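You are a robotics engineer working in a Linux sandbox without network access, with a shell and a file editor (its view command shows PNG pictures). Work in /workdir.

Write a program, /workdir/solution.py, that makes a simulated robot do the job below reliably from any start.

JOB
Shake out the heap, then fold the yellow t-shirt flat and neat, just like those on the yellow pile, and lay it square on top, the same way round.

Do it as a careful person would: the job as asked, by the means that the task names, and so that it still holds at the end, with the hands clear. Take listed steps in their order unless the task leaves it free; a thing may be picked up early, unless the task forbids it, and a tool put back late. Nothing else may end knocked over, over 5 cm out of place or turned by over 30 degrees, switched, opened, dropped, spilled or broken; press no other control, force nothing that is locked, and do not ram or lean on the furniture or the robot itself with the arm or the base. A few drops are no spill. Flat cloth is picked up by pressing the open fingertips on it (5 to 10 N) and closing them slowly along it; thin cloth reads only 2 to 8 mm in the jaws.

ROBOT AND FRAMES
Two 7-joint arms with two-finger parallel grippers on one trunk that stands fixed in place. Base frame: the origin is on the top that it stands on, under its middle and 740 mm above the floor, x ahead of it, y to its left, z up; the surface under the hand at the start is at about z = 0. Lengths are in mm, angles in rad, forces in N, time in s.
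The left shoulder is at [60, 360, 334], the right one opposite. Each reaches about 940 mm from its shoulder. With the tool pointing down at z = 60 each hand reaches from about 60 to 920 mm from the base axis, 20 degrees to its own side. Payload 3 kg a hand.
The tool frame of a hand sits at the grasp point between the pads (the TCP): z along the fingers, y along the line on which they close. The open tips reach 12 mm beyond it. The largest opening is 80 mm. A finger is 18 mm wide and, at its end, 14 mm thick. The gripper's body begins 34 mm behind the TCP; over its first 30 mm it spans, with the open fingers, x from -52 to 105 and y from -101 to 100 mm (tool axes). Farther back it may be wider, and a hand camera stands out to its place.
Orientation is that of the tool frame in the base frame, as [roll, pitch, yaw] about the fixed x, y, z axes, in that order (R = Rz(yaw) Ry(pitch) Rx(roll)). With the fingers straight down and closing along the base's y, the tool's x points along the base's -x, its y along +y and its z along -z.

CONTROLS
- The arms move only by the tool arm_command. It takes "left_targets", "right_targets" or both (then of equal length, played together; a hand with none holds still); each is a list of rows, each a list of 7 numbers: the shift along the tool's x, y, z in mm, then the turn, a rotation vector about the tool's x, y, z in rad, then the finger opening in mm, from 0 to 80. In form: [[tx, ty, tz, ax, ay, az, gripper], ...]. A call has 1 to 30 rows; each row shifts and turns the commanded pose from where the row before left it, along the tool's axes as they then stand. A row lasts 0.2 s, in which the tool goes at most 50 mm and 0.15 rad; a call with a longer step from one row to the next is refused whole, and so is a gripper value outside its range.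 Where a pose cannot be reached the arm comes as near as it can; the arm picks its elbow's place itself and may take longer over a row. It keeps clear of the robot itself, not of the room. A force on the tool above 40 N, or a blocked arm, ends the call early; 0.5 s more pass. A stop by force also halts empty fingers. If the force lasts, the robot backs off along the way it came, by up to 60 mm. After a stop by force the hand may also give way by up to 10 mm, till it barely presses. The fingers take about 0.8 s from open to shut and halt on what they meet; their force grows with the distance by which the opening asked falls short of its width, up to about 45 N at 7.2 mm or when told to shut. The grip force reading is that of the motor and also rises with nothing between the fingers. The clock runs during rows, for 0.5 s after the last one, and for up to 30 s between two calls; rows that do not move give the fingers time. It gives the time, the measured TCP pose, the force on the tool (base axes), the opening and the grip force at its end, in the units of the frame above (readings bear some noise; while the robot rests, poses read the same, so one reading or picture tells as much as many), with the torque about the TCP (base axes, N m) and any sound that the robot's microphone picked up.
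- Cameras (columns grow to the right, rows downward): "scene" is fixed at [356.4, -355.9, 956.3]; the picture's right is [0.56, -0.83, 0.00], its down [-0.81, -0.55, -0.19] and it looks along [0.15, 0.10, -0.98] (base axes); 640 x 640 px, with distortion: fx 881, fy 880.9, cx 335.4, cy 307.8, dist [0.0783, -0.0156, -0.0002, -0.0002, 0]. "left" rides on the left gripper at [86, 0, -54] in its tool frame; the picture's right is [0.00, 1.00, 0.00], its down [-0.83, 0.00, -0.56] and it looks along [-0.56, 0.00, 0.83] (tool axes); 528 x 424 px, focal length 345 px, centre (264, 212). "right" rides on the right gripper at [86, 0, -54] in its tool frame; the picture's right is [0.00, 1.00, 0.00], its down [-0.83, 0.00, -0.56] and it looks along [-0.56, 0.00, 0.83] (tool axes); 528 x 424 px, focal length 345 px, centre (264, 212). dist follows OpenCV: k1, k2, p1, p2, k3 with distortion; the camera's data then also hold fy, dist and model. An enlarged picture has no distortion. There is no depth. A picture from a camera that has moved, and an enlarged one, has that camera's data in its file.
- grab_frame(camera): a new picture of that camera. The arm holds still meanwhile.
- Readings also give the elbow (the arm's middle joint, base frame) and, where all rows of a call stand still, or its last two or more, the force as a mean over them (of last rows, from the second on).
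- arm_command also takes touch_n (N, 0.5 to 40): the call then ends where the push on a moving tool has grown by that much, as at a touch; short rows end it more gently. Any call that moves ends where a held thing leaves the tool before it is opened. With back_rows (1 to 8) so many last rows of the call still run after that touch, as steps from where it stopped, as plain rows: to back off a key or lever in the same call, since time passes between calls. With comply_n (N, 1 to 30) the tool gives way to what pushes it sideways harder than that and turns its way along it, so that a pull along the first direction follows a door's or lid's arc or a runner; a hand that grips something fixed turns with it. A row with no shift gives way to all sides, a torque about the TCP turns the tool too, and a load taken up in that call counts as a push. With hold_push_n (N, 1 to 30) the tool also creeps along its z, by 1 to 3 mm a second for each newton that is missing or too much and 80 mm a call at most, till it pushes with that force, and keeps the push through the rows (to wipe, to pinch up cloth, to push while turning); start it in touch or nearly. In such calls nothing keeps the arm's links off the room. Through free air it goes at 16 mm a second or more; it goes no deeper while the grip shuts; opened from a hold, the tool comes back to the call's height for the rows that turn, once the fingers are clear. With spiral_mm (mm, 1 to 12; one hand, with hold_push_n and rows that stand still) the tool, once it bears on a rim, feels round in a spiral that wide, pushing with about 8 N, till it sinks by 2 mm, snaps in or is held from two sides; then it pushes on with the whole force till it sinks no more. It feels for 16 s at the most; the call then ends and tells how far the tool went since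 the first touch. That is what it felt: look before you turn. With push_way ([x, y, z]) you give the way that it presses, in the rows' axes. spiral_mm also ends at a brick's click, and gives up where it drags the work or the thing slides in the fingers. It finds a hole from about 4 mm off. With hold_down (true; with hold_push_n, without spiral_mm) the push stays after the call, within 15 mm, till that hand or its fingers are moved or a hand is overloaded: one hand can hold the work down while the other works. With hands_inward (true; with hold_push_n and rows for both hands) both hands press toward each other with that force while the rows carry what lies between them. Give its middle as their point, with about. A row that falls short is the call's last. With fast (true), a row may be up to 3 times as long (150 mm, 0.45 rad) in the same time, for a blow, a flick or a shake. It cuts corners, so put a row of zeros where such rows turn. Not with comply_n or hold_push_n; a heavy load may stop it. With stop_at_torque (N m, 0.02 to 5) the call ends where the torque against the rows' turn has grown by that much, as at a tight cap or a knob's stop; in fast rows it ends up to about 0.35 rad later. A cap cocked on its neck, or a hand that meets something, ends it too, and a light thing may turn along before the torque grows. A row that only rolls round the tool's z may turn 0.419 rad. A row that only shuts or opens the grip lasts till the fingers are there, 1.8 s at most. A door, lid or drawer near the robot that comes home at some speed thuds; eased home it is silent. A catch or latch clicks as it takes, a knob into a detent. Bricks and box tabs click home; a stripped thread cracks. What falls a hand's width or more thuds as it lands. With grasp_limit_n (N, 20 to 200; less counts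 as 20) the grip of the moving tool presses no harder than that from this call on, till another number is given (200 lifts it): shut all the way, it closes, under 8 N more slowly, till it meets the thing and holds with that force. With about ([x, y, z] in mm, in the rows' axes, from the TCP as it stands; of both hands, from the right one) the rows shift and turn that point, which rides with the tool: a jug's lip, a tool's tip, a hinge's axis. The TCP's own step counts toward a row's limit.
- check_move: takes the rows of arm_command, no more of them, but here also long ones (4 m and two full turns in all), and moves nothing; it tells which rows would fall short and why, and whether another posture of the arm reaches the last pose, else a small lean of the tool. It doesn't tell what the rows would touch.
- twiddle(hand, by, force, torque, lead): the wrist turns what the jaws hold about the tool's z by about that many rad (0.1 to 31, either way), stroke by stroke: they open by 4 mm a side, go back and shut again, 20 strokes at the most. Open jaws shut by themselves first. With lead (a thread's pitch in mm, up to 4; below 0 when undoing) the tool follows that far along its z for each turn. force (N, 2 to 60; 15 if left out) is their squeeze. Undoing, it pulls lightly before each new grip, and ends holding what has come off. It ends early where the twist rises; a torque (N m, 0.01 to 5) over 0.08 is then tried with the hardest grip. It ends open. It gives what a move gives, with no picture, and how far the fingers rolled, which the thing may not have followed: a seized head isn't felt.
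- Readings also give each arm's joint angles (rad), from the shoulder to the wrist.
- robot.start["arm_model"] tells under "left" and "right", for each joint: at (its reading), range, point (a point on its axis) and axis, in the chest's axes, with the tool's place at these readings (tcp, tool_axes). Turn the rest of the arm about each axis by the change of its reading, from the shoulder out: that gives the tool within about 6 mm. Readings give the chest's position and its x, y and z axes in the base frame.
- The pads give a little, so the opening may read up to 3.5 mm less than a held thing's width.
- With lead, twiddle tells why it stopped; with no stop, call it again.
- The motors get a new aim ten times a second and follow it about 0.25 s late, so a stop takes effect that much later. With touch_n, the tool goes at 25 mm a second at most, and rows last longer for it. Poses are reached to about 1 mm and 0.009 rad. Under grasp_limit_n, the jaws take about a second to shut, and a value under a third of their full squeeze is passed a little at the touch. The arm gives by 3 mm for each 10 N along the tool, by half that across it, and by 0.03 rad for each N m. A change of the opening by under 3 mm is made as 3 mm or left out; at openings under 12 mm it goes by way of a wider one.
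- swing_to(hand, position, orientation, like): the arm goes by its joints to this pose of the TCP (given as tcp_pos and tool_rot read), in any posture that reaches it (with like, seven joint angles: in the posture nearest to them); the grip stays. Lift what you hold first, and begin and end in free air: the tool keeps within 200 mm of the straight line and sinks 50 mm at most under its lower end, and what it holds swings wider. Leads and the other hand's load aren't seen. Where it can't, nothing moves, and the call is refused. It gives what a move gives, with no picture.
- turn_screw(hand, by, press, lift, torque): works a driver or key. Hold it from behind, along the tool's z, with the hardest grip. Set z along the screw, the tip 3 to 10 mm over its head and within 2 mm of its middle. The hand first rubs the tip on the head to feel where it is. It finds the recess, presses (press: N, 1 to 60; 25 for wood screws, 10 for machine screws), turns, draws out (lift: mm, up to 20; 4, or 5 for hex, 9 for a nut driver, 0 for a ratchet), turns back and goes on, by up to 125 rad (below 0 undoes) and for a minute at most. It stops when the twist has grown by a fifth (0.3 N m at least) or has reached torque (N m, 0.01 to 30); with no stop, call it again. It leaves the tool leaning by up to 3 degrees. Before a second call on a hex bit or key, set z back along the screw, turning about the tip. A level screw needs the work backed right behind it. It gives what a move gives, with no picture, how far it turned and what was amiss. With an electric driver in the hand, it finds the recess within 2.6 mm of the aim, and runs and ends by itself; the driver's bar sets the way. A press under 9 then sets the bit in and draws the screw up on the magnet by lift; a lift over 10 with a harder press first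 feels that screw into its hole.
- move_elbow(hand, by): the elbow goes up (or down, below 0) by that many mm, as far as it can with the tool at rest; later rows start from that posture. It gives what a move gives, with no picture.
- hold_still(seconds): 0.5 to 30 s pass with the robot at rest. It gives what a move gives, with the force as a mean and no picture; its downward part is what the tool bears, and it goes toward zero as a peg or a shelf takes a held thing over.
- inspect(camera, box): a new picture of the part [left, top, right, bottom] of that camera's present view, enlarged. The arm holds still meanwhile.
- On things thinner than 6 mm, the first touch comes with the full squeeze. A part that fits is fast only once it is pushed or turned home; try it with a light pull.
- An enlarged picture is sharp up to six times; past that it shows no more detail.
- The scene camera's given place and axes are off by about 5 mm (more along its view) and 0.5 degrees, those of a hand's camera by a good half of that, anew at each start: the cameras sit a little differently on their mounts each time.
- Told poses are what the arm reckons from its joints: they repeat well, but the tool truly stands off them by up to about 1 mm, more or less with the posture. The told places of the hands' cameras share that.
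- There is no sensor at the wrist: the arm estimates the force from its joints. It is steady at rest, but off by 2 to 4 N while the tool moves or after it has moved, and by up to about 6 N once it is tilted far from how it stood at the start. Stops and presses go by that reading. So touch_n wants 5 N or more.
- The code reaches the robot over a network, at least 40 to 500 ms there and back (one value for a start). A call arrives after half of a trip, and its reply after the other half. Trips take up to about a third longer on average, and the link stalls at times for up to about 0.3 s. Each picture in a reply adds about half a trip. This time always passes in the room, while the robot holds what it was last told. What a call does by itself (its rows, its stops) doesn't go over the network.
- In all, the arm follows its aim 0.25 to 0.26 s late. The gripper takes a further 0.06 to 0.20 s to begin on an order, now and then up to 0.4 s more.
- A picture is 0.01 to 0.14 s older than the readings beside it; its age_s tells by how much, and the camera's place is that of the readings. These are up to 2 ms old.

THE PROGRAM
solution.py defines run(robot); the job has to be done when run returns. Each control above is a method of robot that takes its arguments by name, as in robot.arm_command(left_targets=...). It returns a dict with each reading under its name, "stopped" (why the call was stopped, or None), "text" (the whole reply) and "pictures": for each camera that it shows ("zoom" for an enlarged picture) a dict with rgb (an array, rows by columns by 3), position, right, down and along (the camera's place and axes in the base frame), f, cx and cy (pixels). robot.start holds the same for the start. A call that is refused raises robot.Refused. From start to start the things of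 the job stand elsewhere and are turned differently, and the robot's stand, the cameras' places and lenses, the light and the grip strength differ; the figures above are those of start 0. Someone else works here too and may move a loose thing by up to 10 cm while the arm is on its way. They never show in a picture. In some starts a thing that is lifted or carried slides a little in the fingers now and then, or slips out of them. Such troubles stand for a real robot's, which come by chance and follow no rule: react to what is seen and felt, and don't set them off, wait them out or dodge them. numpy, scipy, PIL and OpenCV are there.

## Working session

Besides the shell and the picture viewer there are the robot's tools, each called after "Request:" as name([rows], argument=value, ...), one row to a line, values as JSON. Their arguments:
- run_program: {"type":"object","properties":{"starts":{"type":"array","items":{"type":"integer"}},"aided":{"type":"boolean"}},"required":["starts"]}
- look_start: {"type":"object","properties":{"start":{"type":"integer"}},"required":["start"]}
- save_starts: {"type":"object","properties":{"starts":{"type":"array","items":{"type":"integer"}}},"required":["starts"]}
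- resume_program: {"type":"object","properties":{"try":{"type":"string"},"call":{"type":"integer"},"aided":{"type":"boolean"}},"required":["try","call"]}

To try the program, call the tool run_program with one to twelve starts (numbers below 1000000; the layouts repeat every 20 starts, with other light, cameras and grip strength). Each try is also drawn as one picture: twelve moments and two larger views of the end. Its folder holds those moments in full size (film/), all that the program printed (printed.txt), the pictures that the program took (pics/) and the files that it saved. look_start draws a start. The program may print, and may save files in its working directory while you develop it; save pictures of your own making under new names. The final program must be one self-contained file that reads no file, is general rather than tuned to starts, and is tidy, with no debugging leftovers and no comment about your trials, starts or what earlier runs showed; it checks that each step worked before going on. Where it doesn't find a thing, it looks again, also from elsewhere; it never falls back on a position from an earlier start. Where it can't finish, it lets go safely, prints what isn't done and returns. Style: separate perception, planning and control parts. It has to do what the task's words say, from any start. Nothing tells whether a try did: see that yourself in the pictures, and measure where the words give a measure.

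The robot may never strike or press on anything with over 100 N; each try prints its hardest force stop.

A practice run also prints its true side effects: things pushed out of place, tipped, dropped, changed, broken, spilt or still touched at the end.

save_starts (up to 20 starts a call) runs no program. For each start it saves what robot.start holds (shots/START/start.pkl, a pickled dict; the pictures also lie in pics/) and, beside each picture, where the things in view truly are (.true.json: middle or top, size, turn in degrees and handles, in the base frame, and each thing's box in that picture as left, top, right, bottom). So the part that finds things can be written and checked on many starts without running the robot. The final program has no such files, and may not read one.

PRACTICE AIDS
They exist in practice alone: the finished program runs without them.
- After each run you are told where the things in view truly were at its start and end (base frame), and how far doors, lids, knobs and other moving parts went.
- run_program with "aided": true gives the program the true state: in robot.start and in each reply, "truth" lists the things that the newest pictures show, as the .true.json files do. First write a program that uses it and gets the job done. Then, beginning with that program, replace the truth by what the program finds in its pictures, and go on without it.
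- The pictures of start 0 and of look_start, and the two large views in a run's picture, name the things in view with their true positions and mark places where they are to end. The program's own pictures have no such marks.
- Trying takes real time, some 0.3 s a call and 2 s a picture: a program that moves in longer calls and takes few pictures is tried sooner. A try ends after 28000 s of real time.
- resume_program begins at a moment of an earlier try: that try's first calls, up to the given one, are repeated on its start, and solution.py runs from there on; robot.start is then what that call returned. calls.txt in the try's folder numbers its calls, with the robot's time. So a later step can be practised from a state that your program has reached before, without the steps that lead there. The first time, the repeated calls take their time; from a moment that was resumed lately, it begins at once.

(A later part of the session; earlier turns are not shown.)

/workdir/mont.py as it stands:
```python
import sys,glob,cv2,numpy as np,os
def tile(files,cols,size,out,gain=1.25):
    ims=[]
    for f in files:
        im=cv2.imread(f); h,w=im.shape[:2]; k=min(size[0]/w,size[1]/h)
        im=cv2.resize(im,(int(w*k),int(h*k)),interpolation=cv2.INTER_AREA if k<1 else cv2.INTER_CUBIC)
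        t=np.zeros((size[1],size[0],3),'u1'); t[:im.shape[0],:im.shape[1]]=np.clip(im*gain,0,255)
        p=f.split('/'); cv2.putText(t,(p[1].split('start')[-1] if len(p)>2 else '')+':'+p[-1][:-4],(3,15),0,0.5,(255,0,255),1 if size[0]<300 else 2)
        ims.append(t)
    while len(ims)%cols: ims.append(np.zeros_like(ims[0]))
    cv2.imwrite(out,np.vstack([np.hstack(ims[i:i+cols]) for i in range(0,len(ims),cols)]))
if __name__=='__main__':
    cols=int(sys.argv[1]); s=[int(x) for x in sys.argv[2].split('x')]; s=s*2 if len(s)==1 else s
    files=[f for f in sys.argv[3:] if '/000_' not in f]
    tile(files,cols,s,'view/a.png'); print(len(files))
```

Request:
run_program(starts=[0,1,2,3,4,5,6,7,8,9,10,11], aided=true)

```text
start 0: the program ran to its end; ended at 78 s after 27 calls; force stops 1, the hardest at 40 N; side effects: poppy tee is still touched; picture: runs/008_start0/film.png
truly, at the start (base frame, mm): yellow t-shirt middle [333.0, -354.0, 35.0], its own corners (two of the hem, then the upper outer ends) [[377.0, -362.0, 1.0], [327.0, -382.0, 2.0], [218.0, -364.0, 1.0], [373.0, -297.0, 1.0]], the middle of its top edge [304.0, -354.0, 56.0], 18% lying open; caddy leaflet middle [624.0, 35.0, 133.0], turned -90.0 degrees; checked cloth middle [545.0, -604.0, 18.0], its own corners [[558.0, -573.0, 1.0], [454.0, -569.0, 37.0], [487.0, -541.0, 25.0], [600.0, -737.0, 6.0]], 30% lying open
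truly, at the end (base frame, mm): yellow t-shirt middle [445.0, -228.0, 16.0], its own corners (two of the hem, then the upper outer ends) [[578.0, -446.0, 9.0], [541.0, -223.0, 11.0], [346.0, -50.0, 25.0], [385.0, -173.0, 38.0]], the middle of its top edge [303.0, -163.0, 2.0], 35% lying open; checked cloth middle [545.0, -604.0, 18.0], its own corners [[558.0, -573.0, 1.0], [454.0, -569.0, 37.0], [487.0, -541.0, 25.0], [600.0, -737.0, 6.0]], 30% lying open; teal caddy middle [245.0, 135.0, 13.0], turned -90.0 degrees; caddy leaflet middle [624.0, 35.0, 133.0], turned -90.0 degrees
EXC Setback('stopped in row 6 (right hand): the force on the tool passed its limit at 40 N (the readings are from after the stop); the commanded pose is n

start 1: the program ran to its end; ended at 118 s after 44 calls; force stops 0; side effects: none; picture: runs/008_start1/film.png
truly, at the start (base frame, mm): yellow t-shirt middle [307.0, -355.0, 35.0], its own corners (two of the hem, then the upper outer ends) [[263.0, -348.0, 1.0], [313.0, -328.0, 2.0], [423.0, -345.0, 1.0], [268.0, -413.0, 1.0]], the middle of its top edge [337.0, -355.0, 56.0], 18% lying open; caddy leaflet middle [624.0, 35.0, 133.0], turned -90.0 degrees; checked cloth middle [545.0, -604.0, 18.0], its own corners [[558.0, -573.0, 1.0], [454.0, -569.0, 37.0], [487.0, -541.0, 25.0], [600.0, -737.0, 6.0]], 30% lying open; folded yellow t-shirt middle [241.0, -606.0, 31.0], turned -86.0 degrees; folded yellow t-shirt middle [254.0, -600.0, 10.0], turned -89.0 degrees
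truly, at the end (base frame, mm): yellow t-shirt middle [406.0, -218.0, 7.0], its own corners (two of the hem, then the upper outer ends) [[175.0, -92.0, 18.0], [440.0, 36.0, 16.0], [559.0, -239.0, 2.0], [264.0, -431.0, 8.0]], the middle of its top edge [512.0, -391.0, 8.0], 86% lying open

start 2: the program ran to its end; ended at 38 s after 13 calls; force stops 1, the hardest at 40 N; side effects: poppy tee is still touched; picture: runs/008_start2/film.png
truly, at the start (base frame, mm): yellow t-shirt middle [311.0, -352.0, 32.0], its own corners (two of the hem, then the upper outer ends) [[316.0, -431.0, 1.0], [307.0, -359.0, 1.0], [409.0, -302.0, 1.0], [234.0, -407.0, 1.0]], the middle of its top edge [333.0, -268.0, 5.0], 20% lying open; caddy leaflet middle [624.0, 35.0, 133.0], turned -90.0 degrees; folded yellow t-shirt middle [252.0, -580.0, 31.0], turned -83.0 degrees; folded yellow t-shirt middle [264.0, -570.0, 10.0], turned -86.0 degrees
truly, at the end (base frame, mm): yellow t-shirt middle [405.0, -249.0, 16.0], its own corners (two of the hem, then the upper outer ends) [[264.0, -66.0, 8.0], [387.0, -254.0, 1.0], [567.0, -446.0, 14.0], [333.0, -100.0, 1.0]], the middle of its top edge [429.0, -296.0, 2.0], 34% lying open; checked cloth middle [545.0, -604.0, 18.0], its own corners [[558.0, -573.0, 1.0], [454.0, -569.0, 37.0], [487.0, -541.0, 25.0], [600.0, -737.0, 6.0]], 30% lying open; teal caddy middle [245.0, 135.0, 13.0], turned -90.0 degrees; folded yellow t-shirt middle [264.0, -570.0, 10.0], turned -86.0 degrees; folded yellow t-shirt middle [252.0, -580.0, 31.0], turned -83.0 degrees; caddy leaflet middle [624.0, 35.0, 133.0], turned -90.0 degrees
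EXC Setback('stopped in row 6 (right hand): the force on the tool passed its limit at 40 N (the readings are from after the stop); the commanded pose is n

start 3: the program ran to its end; ended at 124 s after 40 calls; force stops 1, the hardest at 40 N; side effects: poppy tee is still touched; picture: runs/008_start3/film.png
truly, at the start (base frame, mm): yellow t-shirt middle [329.0, -358.0, 32.0], its own corners (two of the hem, then the upper outer ends) [[325.0, -279.0, 1.0], [334.0, -351.0, 1.0], [231.0, -407.0, 1.0], [406.0, -303.0, 1.0]], the middle of its top edge [307.0, -442.0, 5.0], 20% lying open; caddy leaflet middle [624.0, 35.0, 133.0], turned -90.0 degrees; folded yellow t-shirt middle [220.0, -592.0, 31.0], turned -90.0 degrees; folded yellow t-shirt middle [230.0, -589.0, 10.0], turned -92.0 degrees; checked cloth middle [545.0, -604.0, 18.0], its own corners [[558.0, -573.0, 1.0], [454.0, -569.0, 37.0], [487.0, -541.0, 25.0], [600.0, -737.0, 6.0]], 30% lying open
truly, at the end (base frame, mm): yellow t-shirt middle [355.0, -210.0, 9.0], its own corners (two of the hem, then the upper outer ends) [[169.0, -18.0, 8.0], [383.0, -142.0, 2.0], [304.0, -458.0, 11.0], [472.0, -52.0, 3.0]], the middle of its top edge [487.0, -304.0, 2.0], 59% lying open; folded yellow t-shirt middle [230.0, -589.0, 10.0], turned -92.0 degrees; folded yellow t-shirt middle [220.0, -592.0, 31.0], turned -90.0 degrees; caddy leaflet middle [624.0, 35.0, 133.0], turned -90.0 degrees; checked cloth middle [545.0, -604.0, 18.0], its own corners [[558.0, -573.0, 1.0], [454.0, -569.0, 37.0], [487.0, -541.0, 25.0], [600.0, -737.0, 6.0]], 30% lying open
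EXC Setback('stopped in row 9 (right hand): the force on the tool passed its limit at 40 N (the readings are from after the stop); the commanded pose is n

start 4: the program ran to its end; ended at 101 s after 34 calls; force stops 1, the hardest at 40 N; side effects: poppy tee is still touched; picture: runs/008_start4/film.png
truly, at the start (base frame, mm): yellow t-shirt middle [333.0, -354.0, 35.0], its own corners (two of the hem, then the upper outer ends) [[377.0, -362.0, 1.0], [327.0, -382.0, 2.0], [218.0, -364.0, 1.0], [373.0, -297.0, 1.0]], the middle of its top edge [304.0, -354.0, 56.0], 18% lying open; caddy leaflet middle [624.0, 35.0, 133.0], turned -90.0 degrees; checked cloth middle [545.0, -604.0, 18.0], its own corners [[558.0, -573.0, 1.0], [454.0, -569.0, 37.0], [487.0, -541.0, 25.0], [600.0, -737.0, 6.0]], 30% lying open; teal caddy middle [245.0, 135.0, 13.0], turned -90.0 degrees
truly, at the end (base frame, mm): yellow t-shirt middle [482.0, -269.0, 14.0], its own corners (two of the hem, then the upper outer ends) [[386.0, -45.0, 9.0], [357.0, -161.0, 18.0], [498.0, -422.0, 4.0], [381.0, -207.0, 1.0]], the middle of its top edge [510.0, -406.0, 2.0], 36% lying open; checked cloth middle [545.0, -604.0, 18.0], its own corners [[558.0, -573.0, 1.0], [454.0, -569.0, 37.0], [487.0, -541.0, 25.0], [600.0, -737.0, 6.0]], 30% lying open; caddy leaflet middle [624.0, 35.0, 133.0], turned -90.0 degrees
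EXC Setback('stopped in row 6 (left hand): the force on the tool passed its limit at 40 N (the readings are from after the stop); the commanded pose is no

start 5: the program ran to its end; ended at 111 s after 44 calls; force stops 0; side effects: none; picture: runs/008_start5/film.png
truly, at the start (base frame, mm): yellow t-shirt middle [307.0, -355.0, 35.0], its own corners (two of the hem, then the upper outer ends) [[263.0, -348.0, 1.0], [313.0, -328.0, 2.0], [423.0, -345.0, 1.0], [268.0, -413.0, 1.0]], the middle of its top edge [337.0, -355.0, 56.0], 18% lying open; caddy leaflet middle [624.0, 35.0, 133.0], turned -90.0 degrees; folded yellow t-shirt middle [251.0, -597.0, 31.0], turned -90.0 degrees; checked cloth middle [545.0, -604.0, 18.0], its own corners [[558.0, -573.0, 1.0], [454.0, -569.0, 37.0], [487.0, -541.0, 25.0], [600.0, -737.0, 6.0]], 30% lying open; folded yellow t-shirt middle [261.0, -594.0, 10.0], turned -93.0 degrees
truly, at the end (base frame, mm): yellow t-shirt middle [402.0, -229.0, 6.0], its own corners (two of the hem, then the upper outer ends) [[177.0, -109.0, 20.0], [439.0, 39.0, 16.0], [521.0, -250.0, 1.0], [253.0, -441.0, 8.0]], the middle of its top edge [504.0, -397.0, 9.0], 88% lying open

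start 6: the program ran to its end; ended at 154 s after 54 calls; force stops 1, the hardest at 40 N; side effects: poppy tee is still touched; picture: runs/008_start6/film.png
truly, at the start (base frame, mm): yellow t-shirt middle [311.0, -352.0, 32.0], its own corners (two of the hem, then the upper outer ends) [[316.0, -431.0, 1.0], [307.0, -359.0, 1.0], [409.0, -302.0, 1.0], [234.0, -407.0, 1.0]], the middle of its top edge [333.0, -268.0, 5.0], 20% lying open; caddy leaflet middle [624.0, 35.0, 133.0], turned -90.0 degrees; checked cloth middle [545.0, -604.0, 18.0], its own corners [[558.0, -573.0, 1.0], [454.0, -569.0, 37.0], [487.0, -541.0, 25.0], [600.0, -737.0, 6.0]], 30% lying open; teal caddy middle [245.0, 135.0, 13.0], turned -90.0 degrees; folded yellow t-shirt middle [220.0, -582.0, 31.0], turned -87.0 degrees; folded yellow t-shirt middle [231.0, -576.0, 10.0], turned -89.0 degrees
truly, at the end (base frame, mm): yellow t-shirt middle [433.0, -218.0, 31.0], its own corners (two of the hem, then the upper outer ends) [[192.0, -241.0, 112.0], [299.0, -427.0, 2.0], [590.0, -315.0, 1.0], [530.0, -90.0, 70.0]], the middle of its top edge [536.0, -177.0, 17.0], 60% lying open; caddy leaflet middle [625.0, 35.0, 133.0], turned -90.0 degrees; oil dropper middle [75.0, 70.0, 39.0], turned -90.0 degrees; teal caddy middle [245.0, 135.0, 13.0], turned -90.0 degrees; folded yellow t-shirt middle [220.0, -582.0, 31.0], turned -87.0 degrees; folded yellow t-shirt middle [231.0, -576.0, 10.0], turned -89.0 degrees
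EXC Setback('stopped in row 29 (left hand): the force on the tool passed its limit at 40 N (the readings are from after the stop); the commanded pose is n

start 7: the program ran to its end; ended at 112 s after 42 calls; force stops 0; side effects: none; picture: runs/008_start7/film.png
truly, at the start (base frame, mm): yellow t-shirt middle [329.0, -358.0, 32.0], its own corners (two of the hem, then the upper outer ends) [[325.0, -279.0, 1.0], [334.0, -351.0, 1.0], [231.0, -407.0, 1.0], [406.0, -303.0, 1.0]], the middle of its top edge [307.0, -442.0, 5.0], 20% lying open; caddy leaflet middle [624.0, 35.0, 133.0], turned -90.0 degrees; checked cloth middle [545.0, -604.0, 18.0], its own corners [[558.0, -573.0, 1.0], [454.0, -569.0, 37.0], [487.0, -541.0, 25.0], [600.0, -737.0, 6.0]], 30% lying open
truly, at the end (base frame, mm): yellow t-shirt middle [392.0, -236.0, 6.0], its own corners (two of the hem, then the upper outer ends) [[458.0, 4.0, 11.0], [198.0, -127.0, 22.0], [224.0, -431.0, 9.0], [634.0, -256.0, 20.0]], the middle of its top edge [476.0, -402.0, 12.0], 87% lying open

start 8: the program ran to its end; ended at 31 s after 13 calls; force stops 1, the hardest at 40 N; side effects: poppy tee is still touched; picture: runs/008_start8/film.png
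truly, at the start (base frame, mm): yellow t-shirt middle [311.0, -352.0, 32.0], its own corners (two of the hem, then the upper outer ends) [[316.0, -431.0, 1.0], [307.0, -359.0, 1.0], [409.0, -302.0, 1.0], [234.0, -407.0, 1.0]], the middle of its top edge [333.0, -268.0, 5.0], 20% lying open; caddy leaflet middle [624.0, 35.0, 133.0], turned -90.0 degrees; checked cloth middle [545.0, -604.0, 18.0], its own corners [[558.0, -573.0, 1.0], [454.0, -569.0, 37.0], [487.0, -541.0, 25.0], [600.0, -737.0, 6.0]], 30% lying open
truly, at the end (base frame, mm): yellow t-shirt middle [408.0, -255.0, 14.0], its own corners (two of the hem, then the upper outer ends) [[360.0, -25.0, 19.0], [429.0, -147.0, 21.0], [567.0, -448.0, 19.0], [289.0, -135.0, 1.0]], the middle of its top edge [475.0, -305.0, 1.0], 37% lying open; checked cloth middle [545.0, -604.0, 18.0], its own corners [[558.0, -573.0, 1.0], [454.0, -569.0, 37.0], [487.0, -541.0, 25.0], [600.0, -737.0, 6.0]], 30% lying open; teal caddy middle [245.0, 135.0, 13.0], turned -90.0 degrees; caddy leaflet middle [624.0, 35.0, 133.0], turned -90.0 degrees; oil dropper middle [75.0, 70.0, 39.0], turned -90.0 degrees
EXC Setback('stopped in row 6 (right hand): the force on the tool passed its limit at 40 N (the readings are from after the stop); the commanded pose is n

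start 9: the program ran to its end; ended at 101 s after 34 calls; force stops 1, the hardest at 40 N; side effects: poppy tee is still touched; picture: runs/008_start9/film.png
truly, at the start (base frame, mm): yellow t-shirt middle [329.0, -358.0, 32.0], its own corners (two of the hem, then the upper outer ends) [[325.0, -279.0, 1.0], [334.0, -351.0, 1.0], [231.0, -407.0, 1.0], [406.0, -303.0, 1.0]], the middle of its top edge [307.0, -442.0, 5.0], 20% lying open; caddy leaflet middle [624.0, 35.0, 133.0], turned -90.0 degrees; folded yellow t-shirt middle [219.0, -573.0, 31.0], turned -98.0 degrees; checked cloth middle [545.0, -604.0, 18.0], its own corners [[558.0, -573.0, 1.0], [454.0, -569.0, 37.0], [487.0, -541.0, 25.0], [600.0, -737.0, 6.0]], 30% lying open; folded yellow t-shirt middle [229.0, -576.0, 10.0], turned -101.0 degrees
truly, at the end (base frame, mm): yellow t-shirt middle [403.0, -217.0, 13.0], its own corners (two of the hem, then the upper outer ends) [[468.0, -190.0, 38.0], [554.0, -431.0, 2.0], [376.0, -145.0, 13.0], [369.0, -11.0, 10.0]], the middle of its top edge [272.0, -129.0, 6.0], 44% lying open; checked cloth middle [545.0, -604.0, 18.0], its own corners [[558.0, -573.0, 1.0], [454.0, -569.0, 37.0], [487.0, -541.0, 25.0], [600.0, -737.0, 6.0]], 30% lying open; caddy leaflet middle [624.0, 35.0, 133.0], turned -90.0 degrees; folded yellow t-shirt middle [229.0, -576.0, 10.0], turned -101.0 degrees; folded yellow t-shirt middle [219.0, -573.0, 31.0], turned -98.0 degrees
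EXC Setback('stopped in row 5 (right hand): the force on the tool passed its limit at 40 N (the readings are from after the stop); the commanded pose is n

start 10: the program ran to its end; ended at 119 s after 44 calls; force stops 0; side effects: none; picture: runs/008_start10/film.png
truly, at the start (base frame, mm): yellow t-shirt middle [329.0, -358.0, 32.0], its own corners (two of the hem, then the upper outer ends) [[325.0, -279.0, 1.0], [334.0, -351.0, 1.0], [231.0, -407.0, 1.0], [406.0, -303.0, 1.0]], the middle of its top edge [307.0, -442.0, 5.0], 20% lying open; caddy leaflet middle [624.0, 35.0, 133.0], turned -90.0 degrees; checked cloth middle [545.0, -604.0, 18.0], its own corners [[558.0, -573.0, 1.0], [454.0, -569.0, 37.0], [487.0, -541.0, 25.0], [600.0, -737.0, 6.0]], 30% lying open
truly, at the end (base frame, mm): yellow t-shirt middle [397.0, -228.0, 5.0], its own corners (two of the hem, then the upper outer ends) [[465.0, 26.0, 8.0], [177.0, -86.0, 17.0], [239.0, -433.0, 4.0], [602.0, -216.0, 5.0]], the middle of its top edge [488.0, -400.0, 2.0], 90% lying open

start 11: the program ran to its end; ended at 29 s after 13 calls; force stops 1, the hardest at 40 N; side effects: poppy tee is still touched; picture: runs/008_start11/film.png
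truly, at the start (base frame, mm): yellow t-shirt middle [311.0, -352.0, 32.0], its own corners (two of the hem, then the upper outer ends) [[315.0, -431.0, 1.0], [306.0, -359.0, 1.0], [409.0, -303.0, 1.0], [234.0, -407.0, 1.0]], the middle of its top edge [333.0, -268.0, 5.0], 20% lying open; caddy leaflet middle [624.0, 35.0, 133.0], turned -90.0 degrees; folded yellow t-shirt middle [230.0, -600.0, 31.0], turned -94.0 degrees; folded yellow t-shirt middle [240.0, -600.0, 10.0], turned -96.0 degrees; checked cloth middle [545.0, -605.0, 18.0], its own corners [[558.0, -573.0, 1.0], [453.0, -569.0, 37.0], [486.0, -541.0, 25.0], [600.0, -737.0, 6.0]], 30% lying open
truly, at the end (base frame, mm): yellow t-shirt middle [410.0, -258.0, 14.0], its own corners (two of the hem, then the upper outer ends) [[219.0, -126.0, 5.0], [332.0, -253.0, 2.0], [563.0, -455.0, 16.0], [329.0, -124.0, 1.0]], the middle of its top edge [366.0, -346.0, 9.0], 36% lying open; checked cloth middle [545.0, -605.0, 18.0], its own corners [[558.0, -573.0, 1.0], [453.0, -569.0, 37.0], [486.0, -541.0, 25.0], [600.0, -737.0, 6.0]], 30% lying open; oil dropper middle [75.0, 70.0, 39.0], turned -90.0 degrees; teal caddy middle [245.0, 135.0, 13.0], turned -90.0 degrees; needle case middle [75.0, 135.0, 35.0], turned -90.0 degrees; caddy leaflet middle [624.0, 35.0, 133.0], turned -90.0 degrees
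EXC Setback('stopped in row 5 (right hand): the force on the tool passed its limit at 40 N (the readings are from after the stop); the commanded pose is n
```

```bash
cd /workdir; for s in 0 2 8 11; do echo == $s; cat runs/008_start$s/log.txt | cut -c1-260; done
```

```text
== 0
variant 2
 #1 t=2.4/2  l[399 299 420] w80.0 F[1, 1, 0] q3=-0.2 r[250 -550 380] w80.0 F[1, -1, -2] q3=0.1 
 #2 TRUE right [[377 -362 1.00] [327 -382 2.00] [218 -364 1.00] [373 -297 1.00]] [304 -354 56] 0.18 117 box [[214 -361 11.00] [305 -461 2.00] [426 -356 7.00] [342 -251 7.00]]
pile [191 -584] 174 [183 222]
 #3 t=5.4/7  l[401 300 421] w80.0 F[2, 0, 0] q3=-0.2 r[431 -241 500] w80.0 F[0, -1, -1] q3=0.6 
 #4 TRUE right [[377 -362 1.00] [327 -382 2.00] [218 -364 1.00] [373 -297 1.00]] [304 -354 56] 0.18 117 box [[214 -361 11.00] [305 -461 2.00] [426 -356 7.00] [342 -251 7.00]]
look heap area 27486
hang from [425 -360]
 #5 t=9.1/21  r[403 -360 21] w40.0 F[2, -1, 0] q3=0.2 
 #6 t=17.3/136 PUSH r[403 -360 16.10] w8.4 F[-2, -1, 7] q3=0.1 
 #7 t=23.3/228  r[338 -135 640] w7.8 F[1, 0, -2] q3=0.4 
 #8 t=27.7/277  r[560 -441 27] w7.8 F[0, 0, 0] q3=0.4 
 #9 t=29.5/291  r[559 -440 136] w40.0 F[1, -1, -2] q3=0.6 
 #10 t=31.2/294  l[400 300 420] w80.0 F[2, 0, 1] q3=-0.2 r[432 -239 501] w80.0 F[1, -1, -2] q3=0.9 
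 #11 TRUE right [[535 -428 23] [452 -323 2.00] [352 -226 1.00] [470 -325 4.00]] [383 -172 7.00] 0.31 44 box [[261 -192 19.00] [523 -455 18.00] [582 -452 22] [341 -160 5.00]]
look cone area 46670
length 429 [586 -460] [256 -186]
hang from [256 -186]
 #12 t=34.4/301  r[276 -195 24] w40.0 F[2, -1, -1] q3=0.9 
 #13 t=37.6/327 PUSH r[277 -195 16.90] w3.4 F[2, -4, 13] q3=0.8 
 #14 t=43.4/378  r[337 -133 638] w3.1 F[2, -1, -1] q3=0.4 
 #15 t=47.9/443  r[564 -439 27] w3.1 F[1, -2, -1] q3=0.4 
 #16 t=49.6/461  r[564 -439 136] w40.0 F[1, -1, -1] q3=0.6 
 #17 t=51.5/469  l[400 300 420] w80.0 F[0, 0, 1] q3=-0.2 r[431 -241 501] w80.0 F[2, 0, -1] q3=0.8 
 #18 TRUE right [[342 -138 2.00] [336 -204 15.00] [533 -439 19.00] [391 -180 34]] [529 -366 40] 0.33 71 box [[311 -176 11.00] [573 -452 37] [605 -422 16.00] [438 -116 2.00]]
look cone area 49993
length 423 [603 -454] [333 -129]
hang from [333 -129]
 #19 t=55.1/477  r[343 -144 22] w40.0 F[1, -1, -1] q3=2.1 
 #20 t=58.5/512 PUSH r[344 -144 14.90] w3.4 F[2, 0, 5] q3=2.1 
 #21 t=64.1/578  r[341 -130 637] w3.1 F[1, -2, -3] q3=0.4 
 #22 t=68.5/616  r[560 -439 26] w3.1 F[1, -1, -1] q3=0.4 
 #23 t=70.3/632  r[561 -439 136] w40.3 F[1, 0, -2] q3=0.6 
 #24 t=72.0/639  l[400 300 420] w80.0 F[1, 0, 0] q3=-0.2 r[429 -240 500] w80.0 F[1, 0, -1] q3=0.8 
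 #25 TRUE right [[572 -448 9.00] [541 -223 11.00] [346 -49 25] [385 -173 38]] [303 -163 2.00] 0.35 62 box [[298 -173 11.00] [585 -458 19.00] [598 -432 11.00] [356 -44 26]]
look cone area 52912
length 494 [598 -457] [347 -32]
 #26 t=75.4/647  l[352 -54 23] w40.0 F[1, 0, -1] q3=0.1 r[586 -439 19.60] w40.0 F[1, -1, 0] q3=0.4 
 #27 t=77.5/676 PUSH l[351 -54 12.50] w26.4 F[0, 0, -1] q3=0.1 r[587 -438 12.60] w27.0 F[1, -1, 0] q3=0.4 stopped in row 6 (right hand): the force on the tool passed its limit at 40 N (the readings are from after the
EXC ~~~~~~~~~~~^^^^^^^^^^^^^^^^^^^^^^^^^^^^^^^^^^^^^^^^^^^^^^^^^^^^^^^^^^^^^^^^^^^^^^^^^^^^^^^^^^^^^^^^^^^^^
  File "solution.py", line 357, in spread
    centre, axis, span, twist = self.take_two(grips)
                                ~~~~~~~~~~~~~^^^^^^^
  File "solution.py", line 348, in take_two
    self.arms.pinch(grips)
    ~~~~~~~~~~~~~~~^^^^^^^
  File "solution.py", line 130, in pinch
    raise Setback(stopped)
<run_path>.Setback: stopped in row 6 (right hand): the force on the tool passed its limit at 40 N (the readings are from after the stop); the commanded pose is now the measured one

== 2
variant 2
 #1 t=3.0/2  l[400 299 421] w80.2 F[-2, 0, -1] q3=-0.2 r[250 -550 380] w80.2 F[0, 1, 1] q3=-0.4 
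 #2 TRUE right [[316 -431 1.00] [307 -359 1.00] [409 -302 1.00] [234 -407 1.00]] [333 -268 5.00] 0.20 111 box [[212 -422 4.00] [260 -453 4.00] [428 -304 8.00] [355 -253 2.00]]
pile [247 -577] 7.40 [179 216]
 #3 t=7.2/8  l[401 300 420] w80.2 F[-1, 0, 0] q3=-0.2 r[429 -240 499] w80.2 F[1, 0, 1] q3=0.0 
 #4 TRUE right [[316 -431 1.00] [307 -359 1.00] [409 -302 1.00] [234 -407 1.00]] [333 -268 5.00] 0.20 111 box [[212 -422 4.00] [260 -453 4.00] [428 -304 8.00] [355 -253 2.00]]
look heap area 29634
hang from [426 -305]
 #5 t=10.8/20  r[408 -305 21] w39.9 F[1, 0, 0] q3=-0.0 
 #6 t=18.8/109 PUSH r[408 -305 15.90] w6.1 F[1, 1, 5] q3=0.0 
 #7 t=24.2/192  r[339 -126 636] w3.0 F[0, 0, 0] q3=0.2 
 #8 t=28.6/249  r[559 -440 26] w3.4 F[-1, 1, 0] q3=-0.1 
 #9 t=30.3/264  r[559 -440 136] w40.3 F[1, 0, 1] q3=-0.1 
 #10 t=32.0/269  l[400 301 420] w80.2 F[-1, 0, -1] q3=-0.2 r[432 -241 500] w80.2 F[1, 1, 0] q3=0.1 
 #11 TRUE right [[267 -65 8.00] [387 -254 1.00] [566 -446 13.00] [333 -100 1.00]] [429 -296 2.00] 0.35 59 box [[255 -117 8.00] [549 -449 15.00] [582 -443 16.00] [287 -62 2.00]]
look cone area 50560
length 494 [577 -447] [265 -64]
 #12 t=35.4/276  l[276 -82 21] w39.9 F[-1, 1, 0] q3=0.2 r[556 -439 21] w39.9 F[1, 1, 0] q3=-0.1 
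 #13 t=37.8/294 PUSH l[276 -82 14.80] w26.2 F[-2, 1, 1] q3=0.1 r[558 -438 12.30] w24.3 F[0, 0, 2] q3=-0.1 stopped in row 6 (right hand): the force on the tool passed its limit at 40 N (the readings are from after the
EXC ~~~~~~~~~~~^^^^^^^^^^^^^^^^^^^^^^^^^^^^^^^^^^^^^^^^^^^^^^^^^^^^^^^^^^^^^^^^^^^^^^^^^^^^^^^^^^^^^^^^^^^^^
  File "solution.py", line 357, in spread
    centre, axis, span, twist = self.take_two(grips)
                                ~~~~~~~~~~~~~^^^^^^^
  File "solution.py", line 348, in take_two
    self.arms.pinch(grips)
    ~~~~~~~~~~~~~~~^^^^^^^
  File "solution.py", line 130, in pinch
    raise Setback(stopped)
<run_path>.Setback: stopped in row 6 (right hand): the force on the tool passed its limit at 40 N (the readings are from after the stop); the commanded pose is now the measured one

== 8
variant 1
 #1 t=2.2/2  l[400 300 420] w80.0 F[2, 0, 0] q3=0.2 r[250 -550 380] w80.0 F[-1, 0, 1] q3=-0.1 
 #2 TRUE right [[316 -431 1.00] [307 -359 1.00] [409 -302 1.00] [234 -407 1.00]] [333 -268 5.00] 0.20 111 box [[212 -422 4.00] [260 -453 4.00] [428 -304 8.00] [355 -253 2.00]]
pile [106 -582] 2.29 [182 224]
 #3 t=4.9/6  l[400 301 420] w80.0 F[1, 1, 2] q3=0.2 r[430 -239 499] w80.0 F[-2, -1, 1] q3=0.4 
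 #4 TRUE right [[316 -431 1.00] [307 -359 1.00] [409 -302 1.00] [234 -407 1.00]] [333 -268 5.00] 0.20 111 box [[212 -422 4.00] [260 -453 4.00] [428 -304 8.00] [355 -253 2.00]]
look heap area 30105
hang from [424 -299]
 #5 t=8.4/17  r[404 -301 22] w40.0 F[0, 1, 2] q3=0.1 
 #6 t=11.6/52 PUSH r[404 -300 15.60] w4.0 F[-1, 0, 6] q3=0.0 
 #7 t=17.1/133  r[339 -129 638] w4.2 F[0, 0, 0] q3=0.3 
 #8 t=21.3/222  r[561 -440 25] w4.2 F[-1, 1, 1] q3=0.2 
 #9 t=22.9/239  r[561 -440 136] w40.2 F[-1, 1, 1] q3=0.3 
 #10 t=24.6/242  l[400 300 420] w80.0 F[0, 0, 1] q3=0.2 r[430 -239 500] w80.0 F[-2, -1, 0] q3=0.4 
 #11 TRUE right [[367 -24 12.00] [429 -148 20] [565 -449 20] [289 -135 1.00]] [475 -304 1.00] 0.39 51 box [[231 -195 3.00] [523 -441 17.00] [581 -450 17.00] [380 -26 4.00]]
look cone area 58420
length 489 [581 -456] [360 -20]
 #12 t=27.9/249  l[367 -40 23] w40.0 F[0, 0, 2] q3=0.4 r[562 -443 18.30] w40.0 F[-2, 0, 1] q3=0.2 
 #13 t=30.6/272 PUSH l[366 -40 15.10] w3.2 F[0, -2, 2] q3=0.4 r[561 -443 12.40] w4.5 F[-1, 0, 1] q3=0.1 stopped in row 6 (right hand): the force on the tool passed its limit at 40 N (the readings are from after the
EXC ~~~~~~~~~~~^^^^^^^^^^^^^^^^^^^^^^^^^^^^^^^^^^^^^^^^^^^^^^^^^^^^^^^^^^^^^^^^^^^^^^^^^^^^^^^^^^^^^^^^^^^^^
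  File "solution.py", line 357, in spread
    centre, axis, span, twist = self.take_two(grips)
                                ~~~~~~~~~~~~~^^^^^^^
  File "solution.py", line 348, in take_two
    self.arms.pinch(grips)
    ~~~~~~~~~~~~~~~^^^^^^^
  File "solution.py", line 130, in pinch
    raise Setback(stopped)
<run_path>.Setback: stopped in row 6 (right hand): the force on the tool passed its limit at 40 N (the readings are from after the stop); the commanded pose is now the measured one

== 11
variant 0
 #1 t=2.1/1  l[400 300 419] w80.1 F[-1, 0, 0] q3=-0.2 r[250 -550 380] w80.1 F[1, -4, 1] q3=-0.5 
 #2 TRUE right [[315 -431 1.00] [306 -359 1.00] [409 -303 1.00] [234 -407 1.00]] [333 -268 5.00] 0.20 111 box [[211 -423 4.00] [260 -453 4.00] [428 -304 8.00] [355 -254 2.00]]
pile [225 -598] 176 [183 220]
 #3 t=4.8/6  l[400 300 420] w80.1 F[-2, 1, -1] q3=-0.2 r[429 -239 499] w80.1 F[1, -2, -2] q3=-0.1 
 #4 TRUE right [[315 -431 1.00] [306 -359 1.00] [409 -303 1.00] [234 -407 1.00]] [333 -268 5.00] 0.20 111 box [[211 -423 4.00] [260 -453 4.00] [428 -304 8.00] [355 -254 2.00]]
look heap area 30216
hang from [424 -302]
 #5 t=8.0/16  r[402 -302 22] w40.0 F[0, 1, 1] q3=-0.0 
 #6 t=10.8/48 PUSH r[403 -302 14.90] w4.6 F[-2, 1, 6] q3=0.0 
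 #7 t=16.2/121  r[340 -132 639] w4.6 F[-1, 1, 0] q3=0.1 
 #8 t=20.4/184  r[560 -438 24] w4.6 F[-1, 1, 1] q3=-0.1 
 #9 t=22.1/204  r[559 -439 134] w39.6 F[0, 2, -1] q3=-0.2 
 #10 t=23.7/216  l[400 299 421] w80.1 F[0, 2, -1] q3=-0.2 r[431 -240 502] w79.6 F[1, -2, 0] q3=-0.0 
 #11 TRUE right [[221 -123 2.00] [332 -253 2.00] [566 -453 16.00] [329 -124 1.00]] [366 -346 10.00] 0.36 43 box [[221 -123 2.00] [569 -463 5.00] [579 -458 11.00] [380 -92 18.00]]
look cone area 54553
length 497 [574 -464] [213 -122]
 #12 t=27.3/227  l[229 -134 22] w40.0 F[-2, 2, 0] q3=0.3 r[554 -450 19.00] w39.6 F[0, 1, 0] q3=-0.2 
 #13 t=29.1/247 PUSH l[231 -134 14.90] w30.1 F[-1, 1, 0] q3=0.2 r[555 -450 12.30] w29.2 F[0, 0, 0] q3=-0.1 stopped in row 5 (right hand): the force on the tool passed its limit at 40 N (the readings are from after the
EXC ~~~~~~~~~~~^^^^^^^^^^^^^^^^^^^^^^^^^^^^^^^^^^^^^^^^^^^^^^^^^^^^^^^^^^^^^^^^^^^^^^^^^^^^^^^^^^^^^^^^^^^^^
  File "solution.py", line 357, in spread
    centre, axis, span, twist = self.take_two(grips)
                                ~~~~~~~~~~~~~^^^^^^^
  File "solution.py", line 348, in take_two
    self.arms.pinch(grips)
    ~~~~~~~~~~~~~~~^^^^^^^
  File "solution.py", line 130, in pinch
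    raise Setback(stopped)
<run_path>.Setback: stopped in row 5 (right hand): the force on the tool passed its limit at 40 N (the readings are from after the stop); the commanded pose is now the measured one
```

```bash
cd /workdir && for s in 1 5 7 10; do f=$(ls runs/008_start$s/pics/*_right.png | tail -1); echo $f; done > /tmp/l; python mont.py 2 700x560 $(cat /tmp/l); for s in 1; do echo == $s; cat runs/008_start$s/log.txt | cut -c1-260; done
```

```text
4
== 1
variant 0
 #1 t=1.9/1  l[399 300 420] w80.0 F[0, 0, 3] q3=-0.2 r[250 -550 380] w80.0 F[0, -1, -1] q3=-0.0 
 #2 TRUE right [[263 -348 1.00] [313 -328 2.00] [423 -345 1.00] [268 -413 1.00]] [337 -355 56] 0.18 117 box [[214 -354 7.00] [298 -459 7.00] [427 -349 11.00] [336 -249 2.00]]
pile [237 -606] 3.54 [181 217]
 #3 t=4.9/5  l[400 300 420] w80.0 F[0, 0, 0] q3=-0.2 r[430 -240 501] w80.0 F[0, -1, 0] q3=0.5 
 #4 TRUE right [[263 -348 1.00] [313 -328 2.00] [423 -345 1.00] [268 -413 1.00]] [337 -355 56] 0.18 117 box [[214 -354 7.00] [298 -459 7.00] [427 -349 11.00] [336 -249 2.00]]
look heap area 28348
hang from [413 -311]
 #5 t=8.1/15  r[399 -328 22] w40.0 F[2, -1, 1] q3=0.0 
 #6 t=10.6/51 PUSH r[399 -329 18.80] w5.6 F[0, 0, 7] q3=0.0 
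 #7 t=16.7/162  r[341 -130 638] w5.4 F[2, -2, 0] q3=0.4 
 #8 t=20.9/228  r[559 -440 26] w5.2 F[0, -1, 1] q3=0.3 
 #9 t=27.1/267  r[559 -439 135] w40.2 F[2, -1, 0] q3=0.5 
 #10 t=28.6/269  l[400 300 420] w80.0 F[0, 0, 1] q3=-0.2 r[430 -240 500] w80.0 F[0, -2, 2] q3=0.7 
 #11 TRUE right [[367 -72 8.00] [364 -305 4.00] [571 -477 3.00] [311 -136 4.00]] [512 -262 5.00] 0.38 55 box [[293 -145 9.00] [549 -483 13.00] [591 -456 13.00] [367 -72 8.00]]
look cone area 54725
length 455 [573 -479] [364 -75]
hang from [364 -75]
 #12 t=32.2/274  r[369 -94 21] w40.0 F[2, -1, 1] q3=0.4 
 #13 t=38.5/311 PUSH r[369 -94 14.90] w3.6 F[2, -2, 6] q3=0.3 
 #14 t=43.8/356  r[340 -130 638] w3.6 F[0, 0, -1] q3=0.5 
 #15 t=48.3/416  r[559 -438 24] w3.6 F[1, -1, -1] q3=0.5 
 #16 t=49.9/426  r[558 -438 134] w39.6 F[0, -1, 0] q3=0.8 
 #17 t=51.5/429  l[400 300 420] w80.0 F[1, -1, 1] q3=-0.2 r[430 -240 500] w79.6 F[1, -1, 0] q3=1.0 
 #18 TRUE right [[581 -447 3.00] [437 -257 1.00] [244 -69 12.00] [422 -166 13.00]] [295 -167 7.00] 0.40 40 box [[235 -74 8.00] [543 -443 12.00] [581 -447 3.00] [318 -31 12.00]]
look cone area 57997
length 511 [574 -454] [236 -71]
 #19 t=54.6/436  l[254 -80 21] w40.0 F[1, 0, 1] q3=0.2 r[552 -443 19.90] w39.6 F[0, -2, 2] q3=0.5 
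 #20 t=61.0/502 PUSH l[254 -80 14.50] w3.6 F[1, -2, 6] q3=0.2 r[553 -443 15.50] w3.4 F[0, -2, 6] q3=0.5 
 #21 t=64.6/543  l[324 40 419] w3.6 F[1, -1, 0] q3=0.2 r[484 -402 417] w3.4 F[1, 0, -1] q3=0.7 
 #22 t=68.3/575  l[180 -9.30 30] w3.6 F[1, 1, 2] q3=0.2 r[343 -456 30] w3.4 F[1, -1, 1] q3=0.7 
 #23 t=70.1/589  l[179 -8.70 140] w39.6 F[1, 0, -1] q3=0.5 r[344 -455 140] w40.4 F[2, -1, 1] q3=1.0 
 #24 t=71.9/592  l[400 300 420] w79.6 F[0, -2, 2] q3=-0.2 r[430 -240 500] w80.0 F[1, -1, 2] q3=1.0 
 #25 TRUE right [[343 -485 4.00] [437 -236 2.00] [167 0.00 7.00] [570 -270 7.00]] [422 -59 2.00] 0.68 31 box [[159 -4.00 6.00] [316 -478 8.00] [572 -281 7.00] [386 -15.00 2.00]]
look diag area 100710
third [565 -260] 0.27 275
 #26 t=75.2/599  l[176 -15.20 24] w39.6 F[0, 1, 2] q3=0.3 r[544 -263 21] w40.0 F[1, -1, 1] q3=0.6 
 #27 t=78.0/628 PUSH l[176 -15.50 18.00] w3.0 F[0, 0, 6] q3=0.3 
 #28 t=84.3/714 PUSH r[545 -262 15.00] w4.0 F[1, -1, 6] q3=0.6 
 #29 t=88.4/788  l[329 27 479] w2.8 F[0, 1, 2] q3=0.1 r[478 -390 478] w3.8 F[1, 0, 1] q3=0.7 
 #30 t=92.2/838  l[186 -22 29] w2.8 F[0, -1, 1] q3=0.2 r[337 -440 30] w3.8 F[1, -1, 1] q3=0.8 
 #31 t=94.1/859  l[186 -22 138] w39.8 F[1, -3, 0] q3=0.4 r[338 -440 141] w39.8 F[2, -1, 1] q3=1.0 
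 #32 t=95.8/861  l[400 300 421] w79.8 F[0, -2, 0] q3=-0.1 r[431 -242 500] w79.8 F[0, -1, 1] q3=1.0 
 #33 TRUE right [[528 -326 2.00] [415 -36 10.00] [199 -21 1.00] [354 -453 3.00]] [280 -238 8.00] 0.63 44 box [[174 -52 11.00] [300 -464 14.00] [528 -326 2.00] [415 -36 10.00]]
look top area 95404
hem {left:[414 -39] right:[524 -328]} 309
hem grips {left:[409 -60 14.00 -69 0.00 0.00] right:[506 -315 14.00 111 0.00 0.00]}
 #34 t=99.4/870  l[409 -59 19.60] w39.8 F[1, 0, 1] q3=0.1 r[505 -315 21] w39.8 F[1, 0, 0] q3=0.4 
 #35 t=101.8/897 PUSH l[409 -59 14.30] w2.8 F[0, 0, 6] q3=0.1 r[505 -315 14.90] w3.2 F[1, -1, 5] q3=0.4 
 #36 t=105.8/948  l[445 -74 538] w2.8 F[0, 0, 0] q3=0.2 r[352 -329 538] w3.2 F[1, -2, 0] q3=0.4 
 #37 TRUE left [[347 -348 530] [456 -67 531] [442 -68 186] [356 -350 182]] [417 -204 116] 0.14 550 box [[303 -348 182] [367 -358 263] [454 -58 531] [395 -40 185]]
 #38 TRUE right [[347 -348 530] [456 -67 531] [444 -78 185] [358 -349 182]] [418 -204 116] 0.14 549 box [[306 -351 182] [370 -355 263] [454 -58 531] [391 -50 191]]
 #39 TRUE scene [[347 -348 530] [457 -67 531] [447 -81 185] [362 -348 182]] [417 -204 116] 0.14 549 box [[310 -355 181] [371 -355 264] [454 -58 531] [395 -49 190]]
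twist {left:-180 right:-0.00} {left:[448 3.67 22 -155 0.00 0.00] right:[200 -112 22 25 22 0.00]}
 #40 t=113.4/1017  l[460 -20 49] w2.8 F[2, -1, 0] q3=-0.0 r[212 -138 50] w3.2 F[1, 0, 1] q3=1.8 
 #41 t=114.1/1026  l[449 3.60 22] w2.8 F[-1, -1, 2] q3=0.0 r[200 -111 22] w3.2 F[1, -1, 3] q3=2.0 
 #42 t=115.7/1036  l[449 2.80 132] w39.6 F[1, 1, 1] q3=0.1 r[201 -112 132] w40.2 F[2, -2, -1] q3=1.4 
 #43 t=117.5/1041  l[399 298 420] w79.6 F[0, 0, 2] q3=-0.1 r[432 -238 500] w80.0 F[0, -1, 1] q3=1.0 
 #44 TRUE right [[175 -92 18.00] [440 36 16.00] [559 -239 2.00] [264 -431 8.00]] [512 -391 8.00] 0.86 37 box [[172 -90 9.00] [253 -427 6.00] [556 -373 10.00] [443 45 10.00]]
look flat area 130938
```

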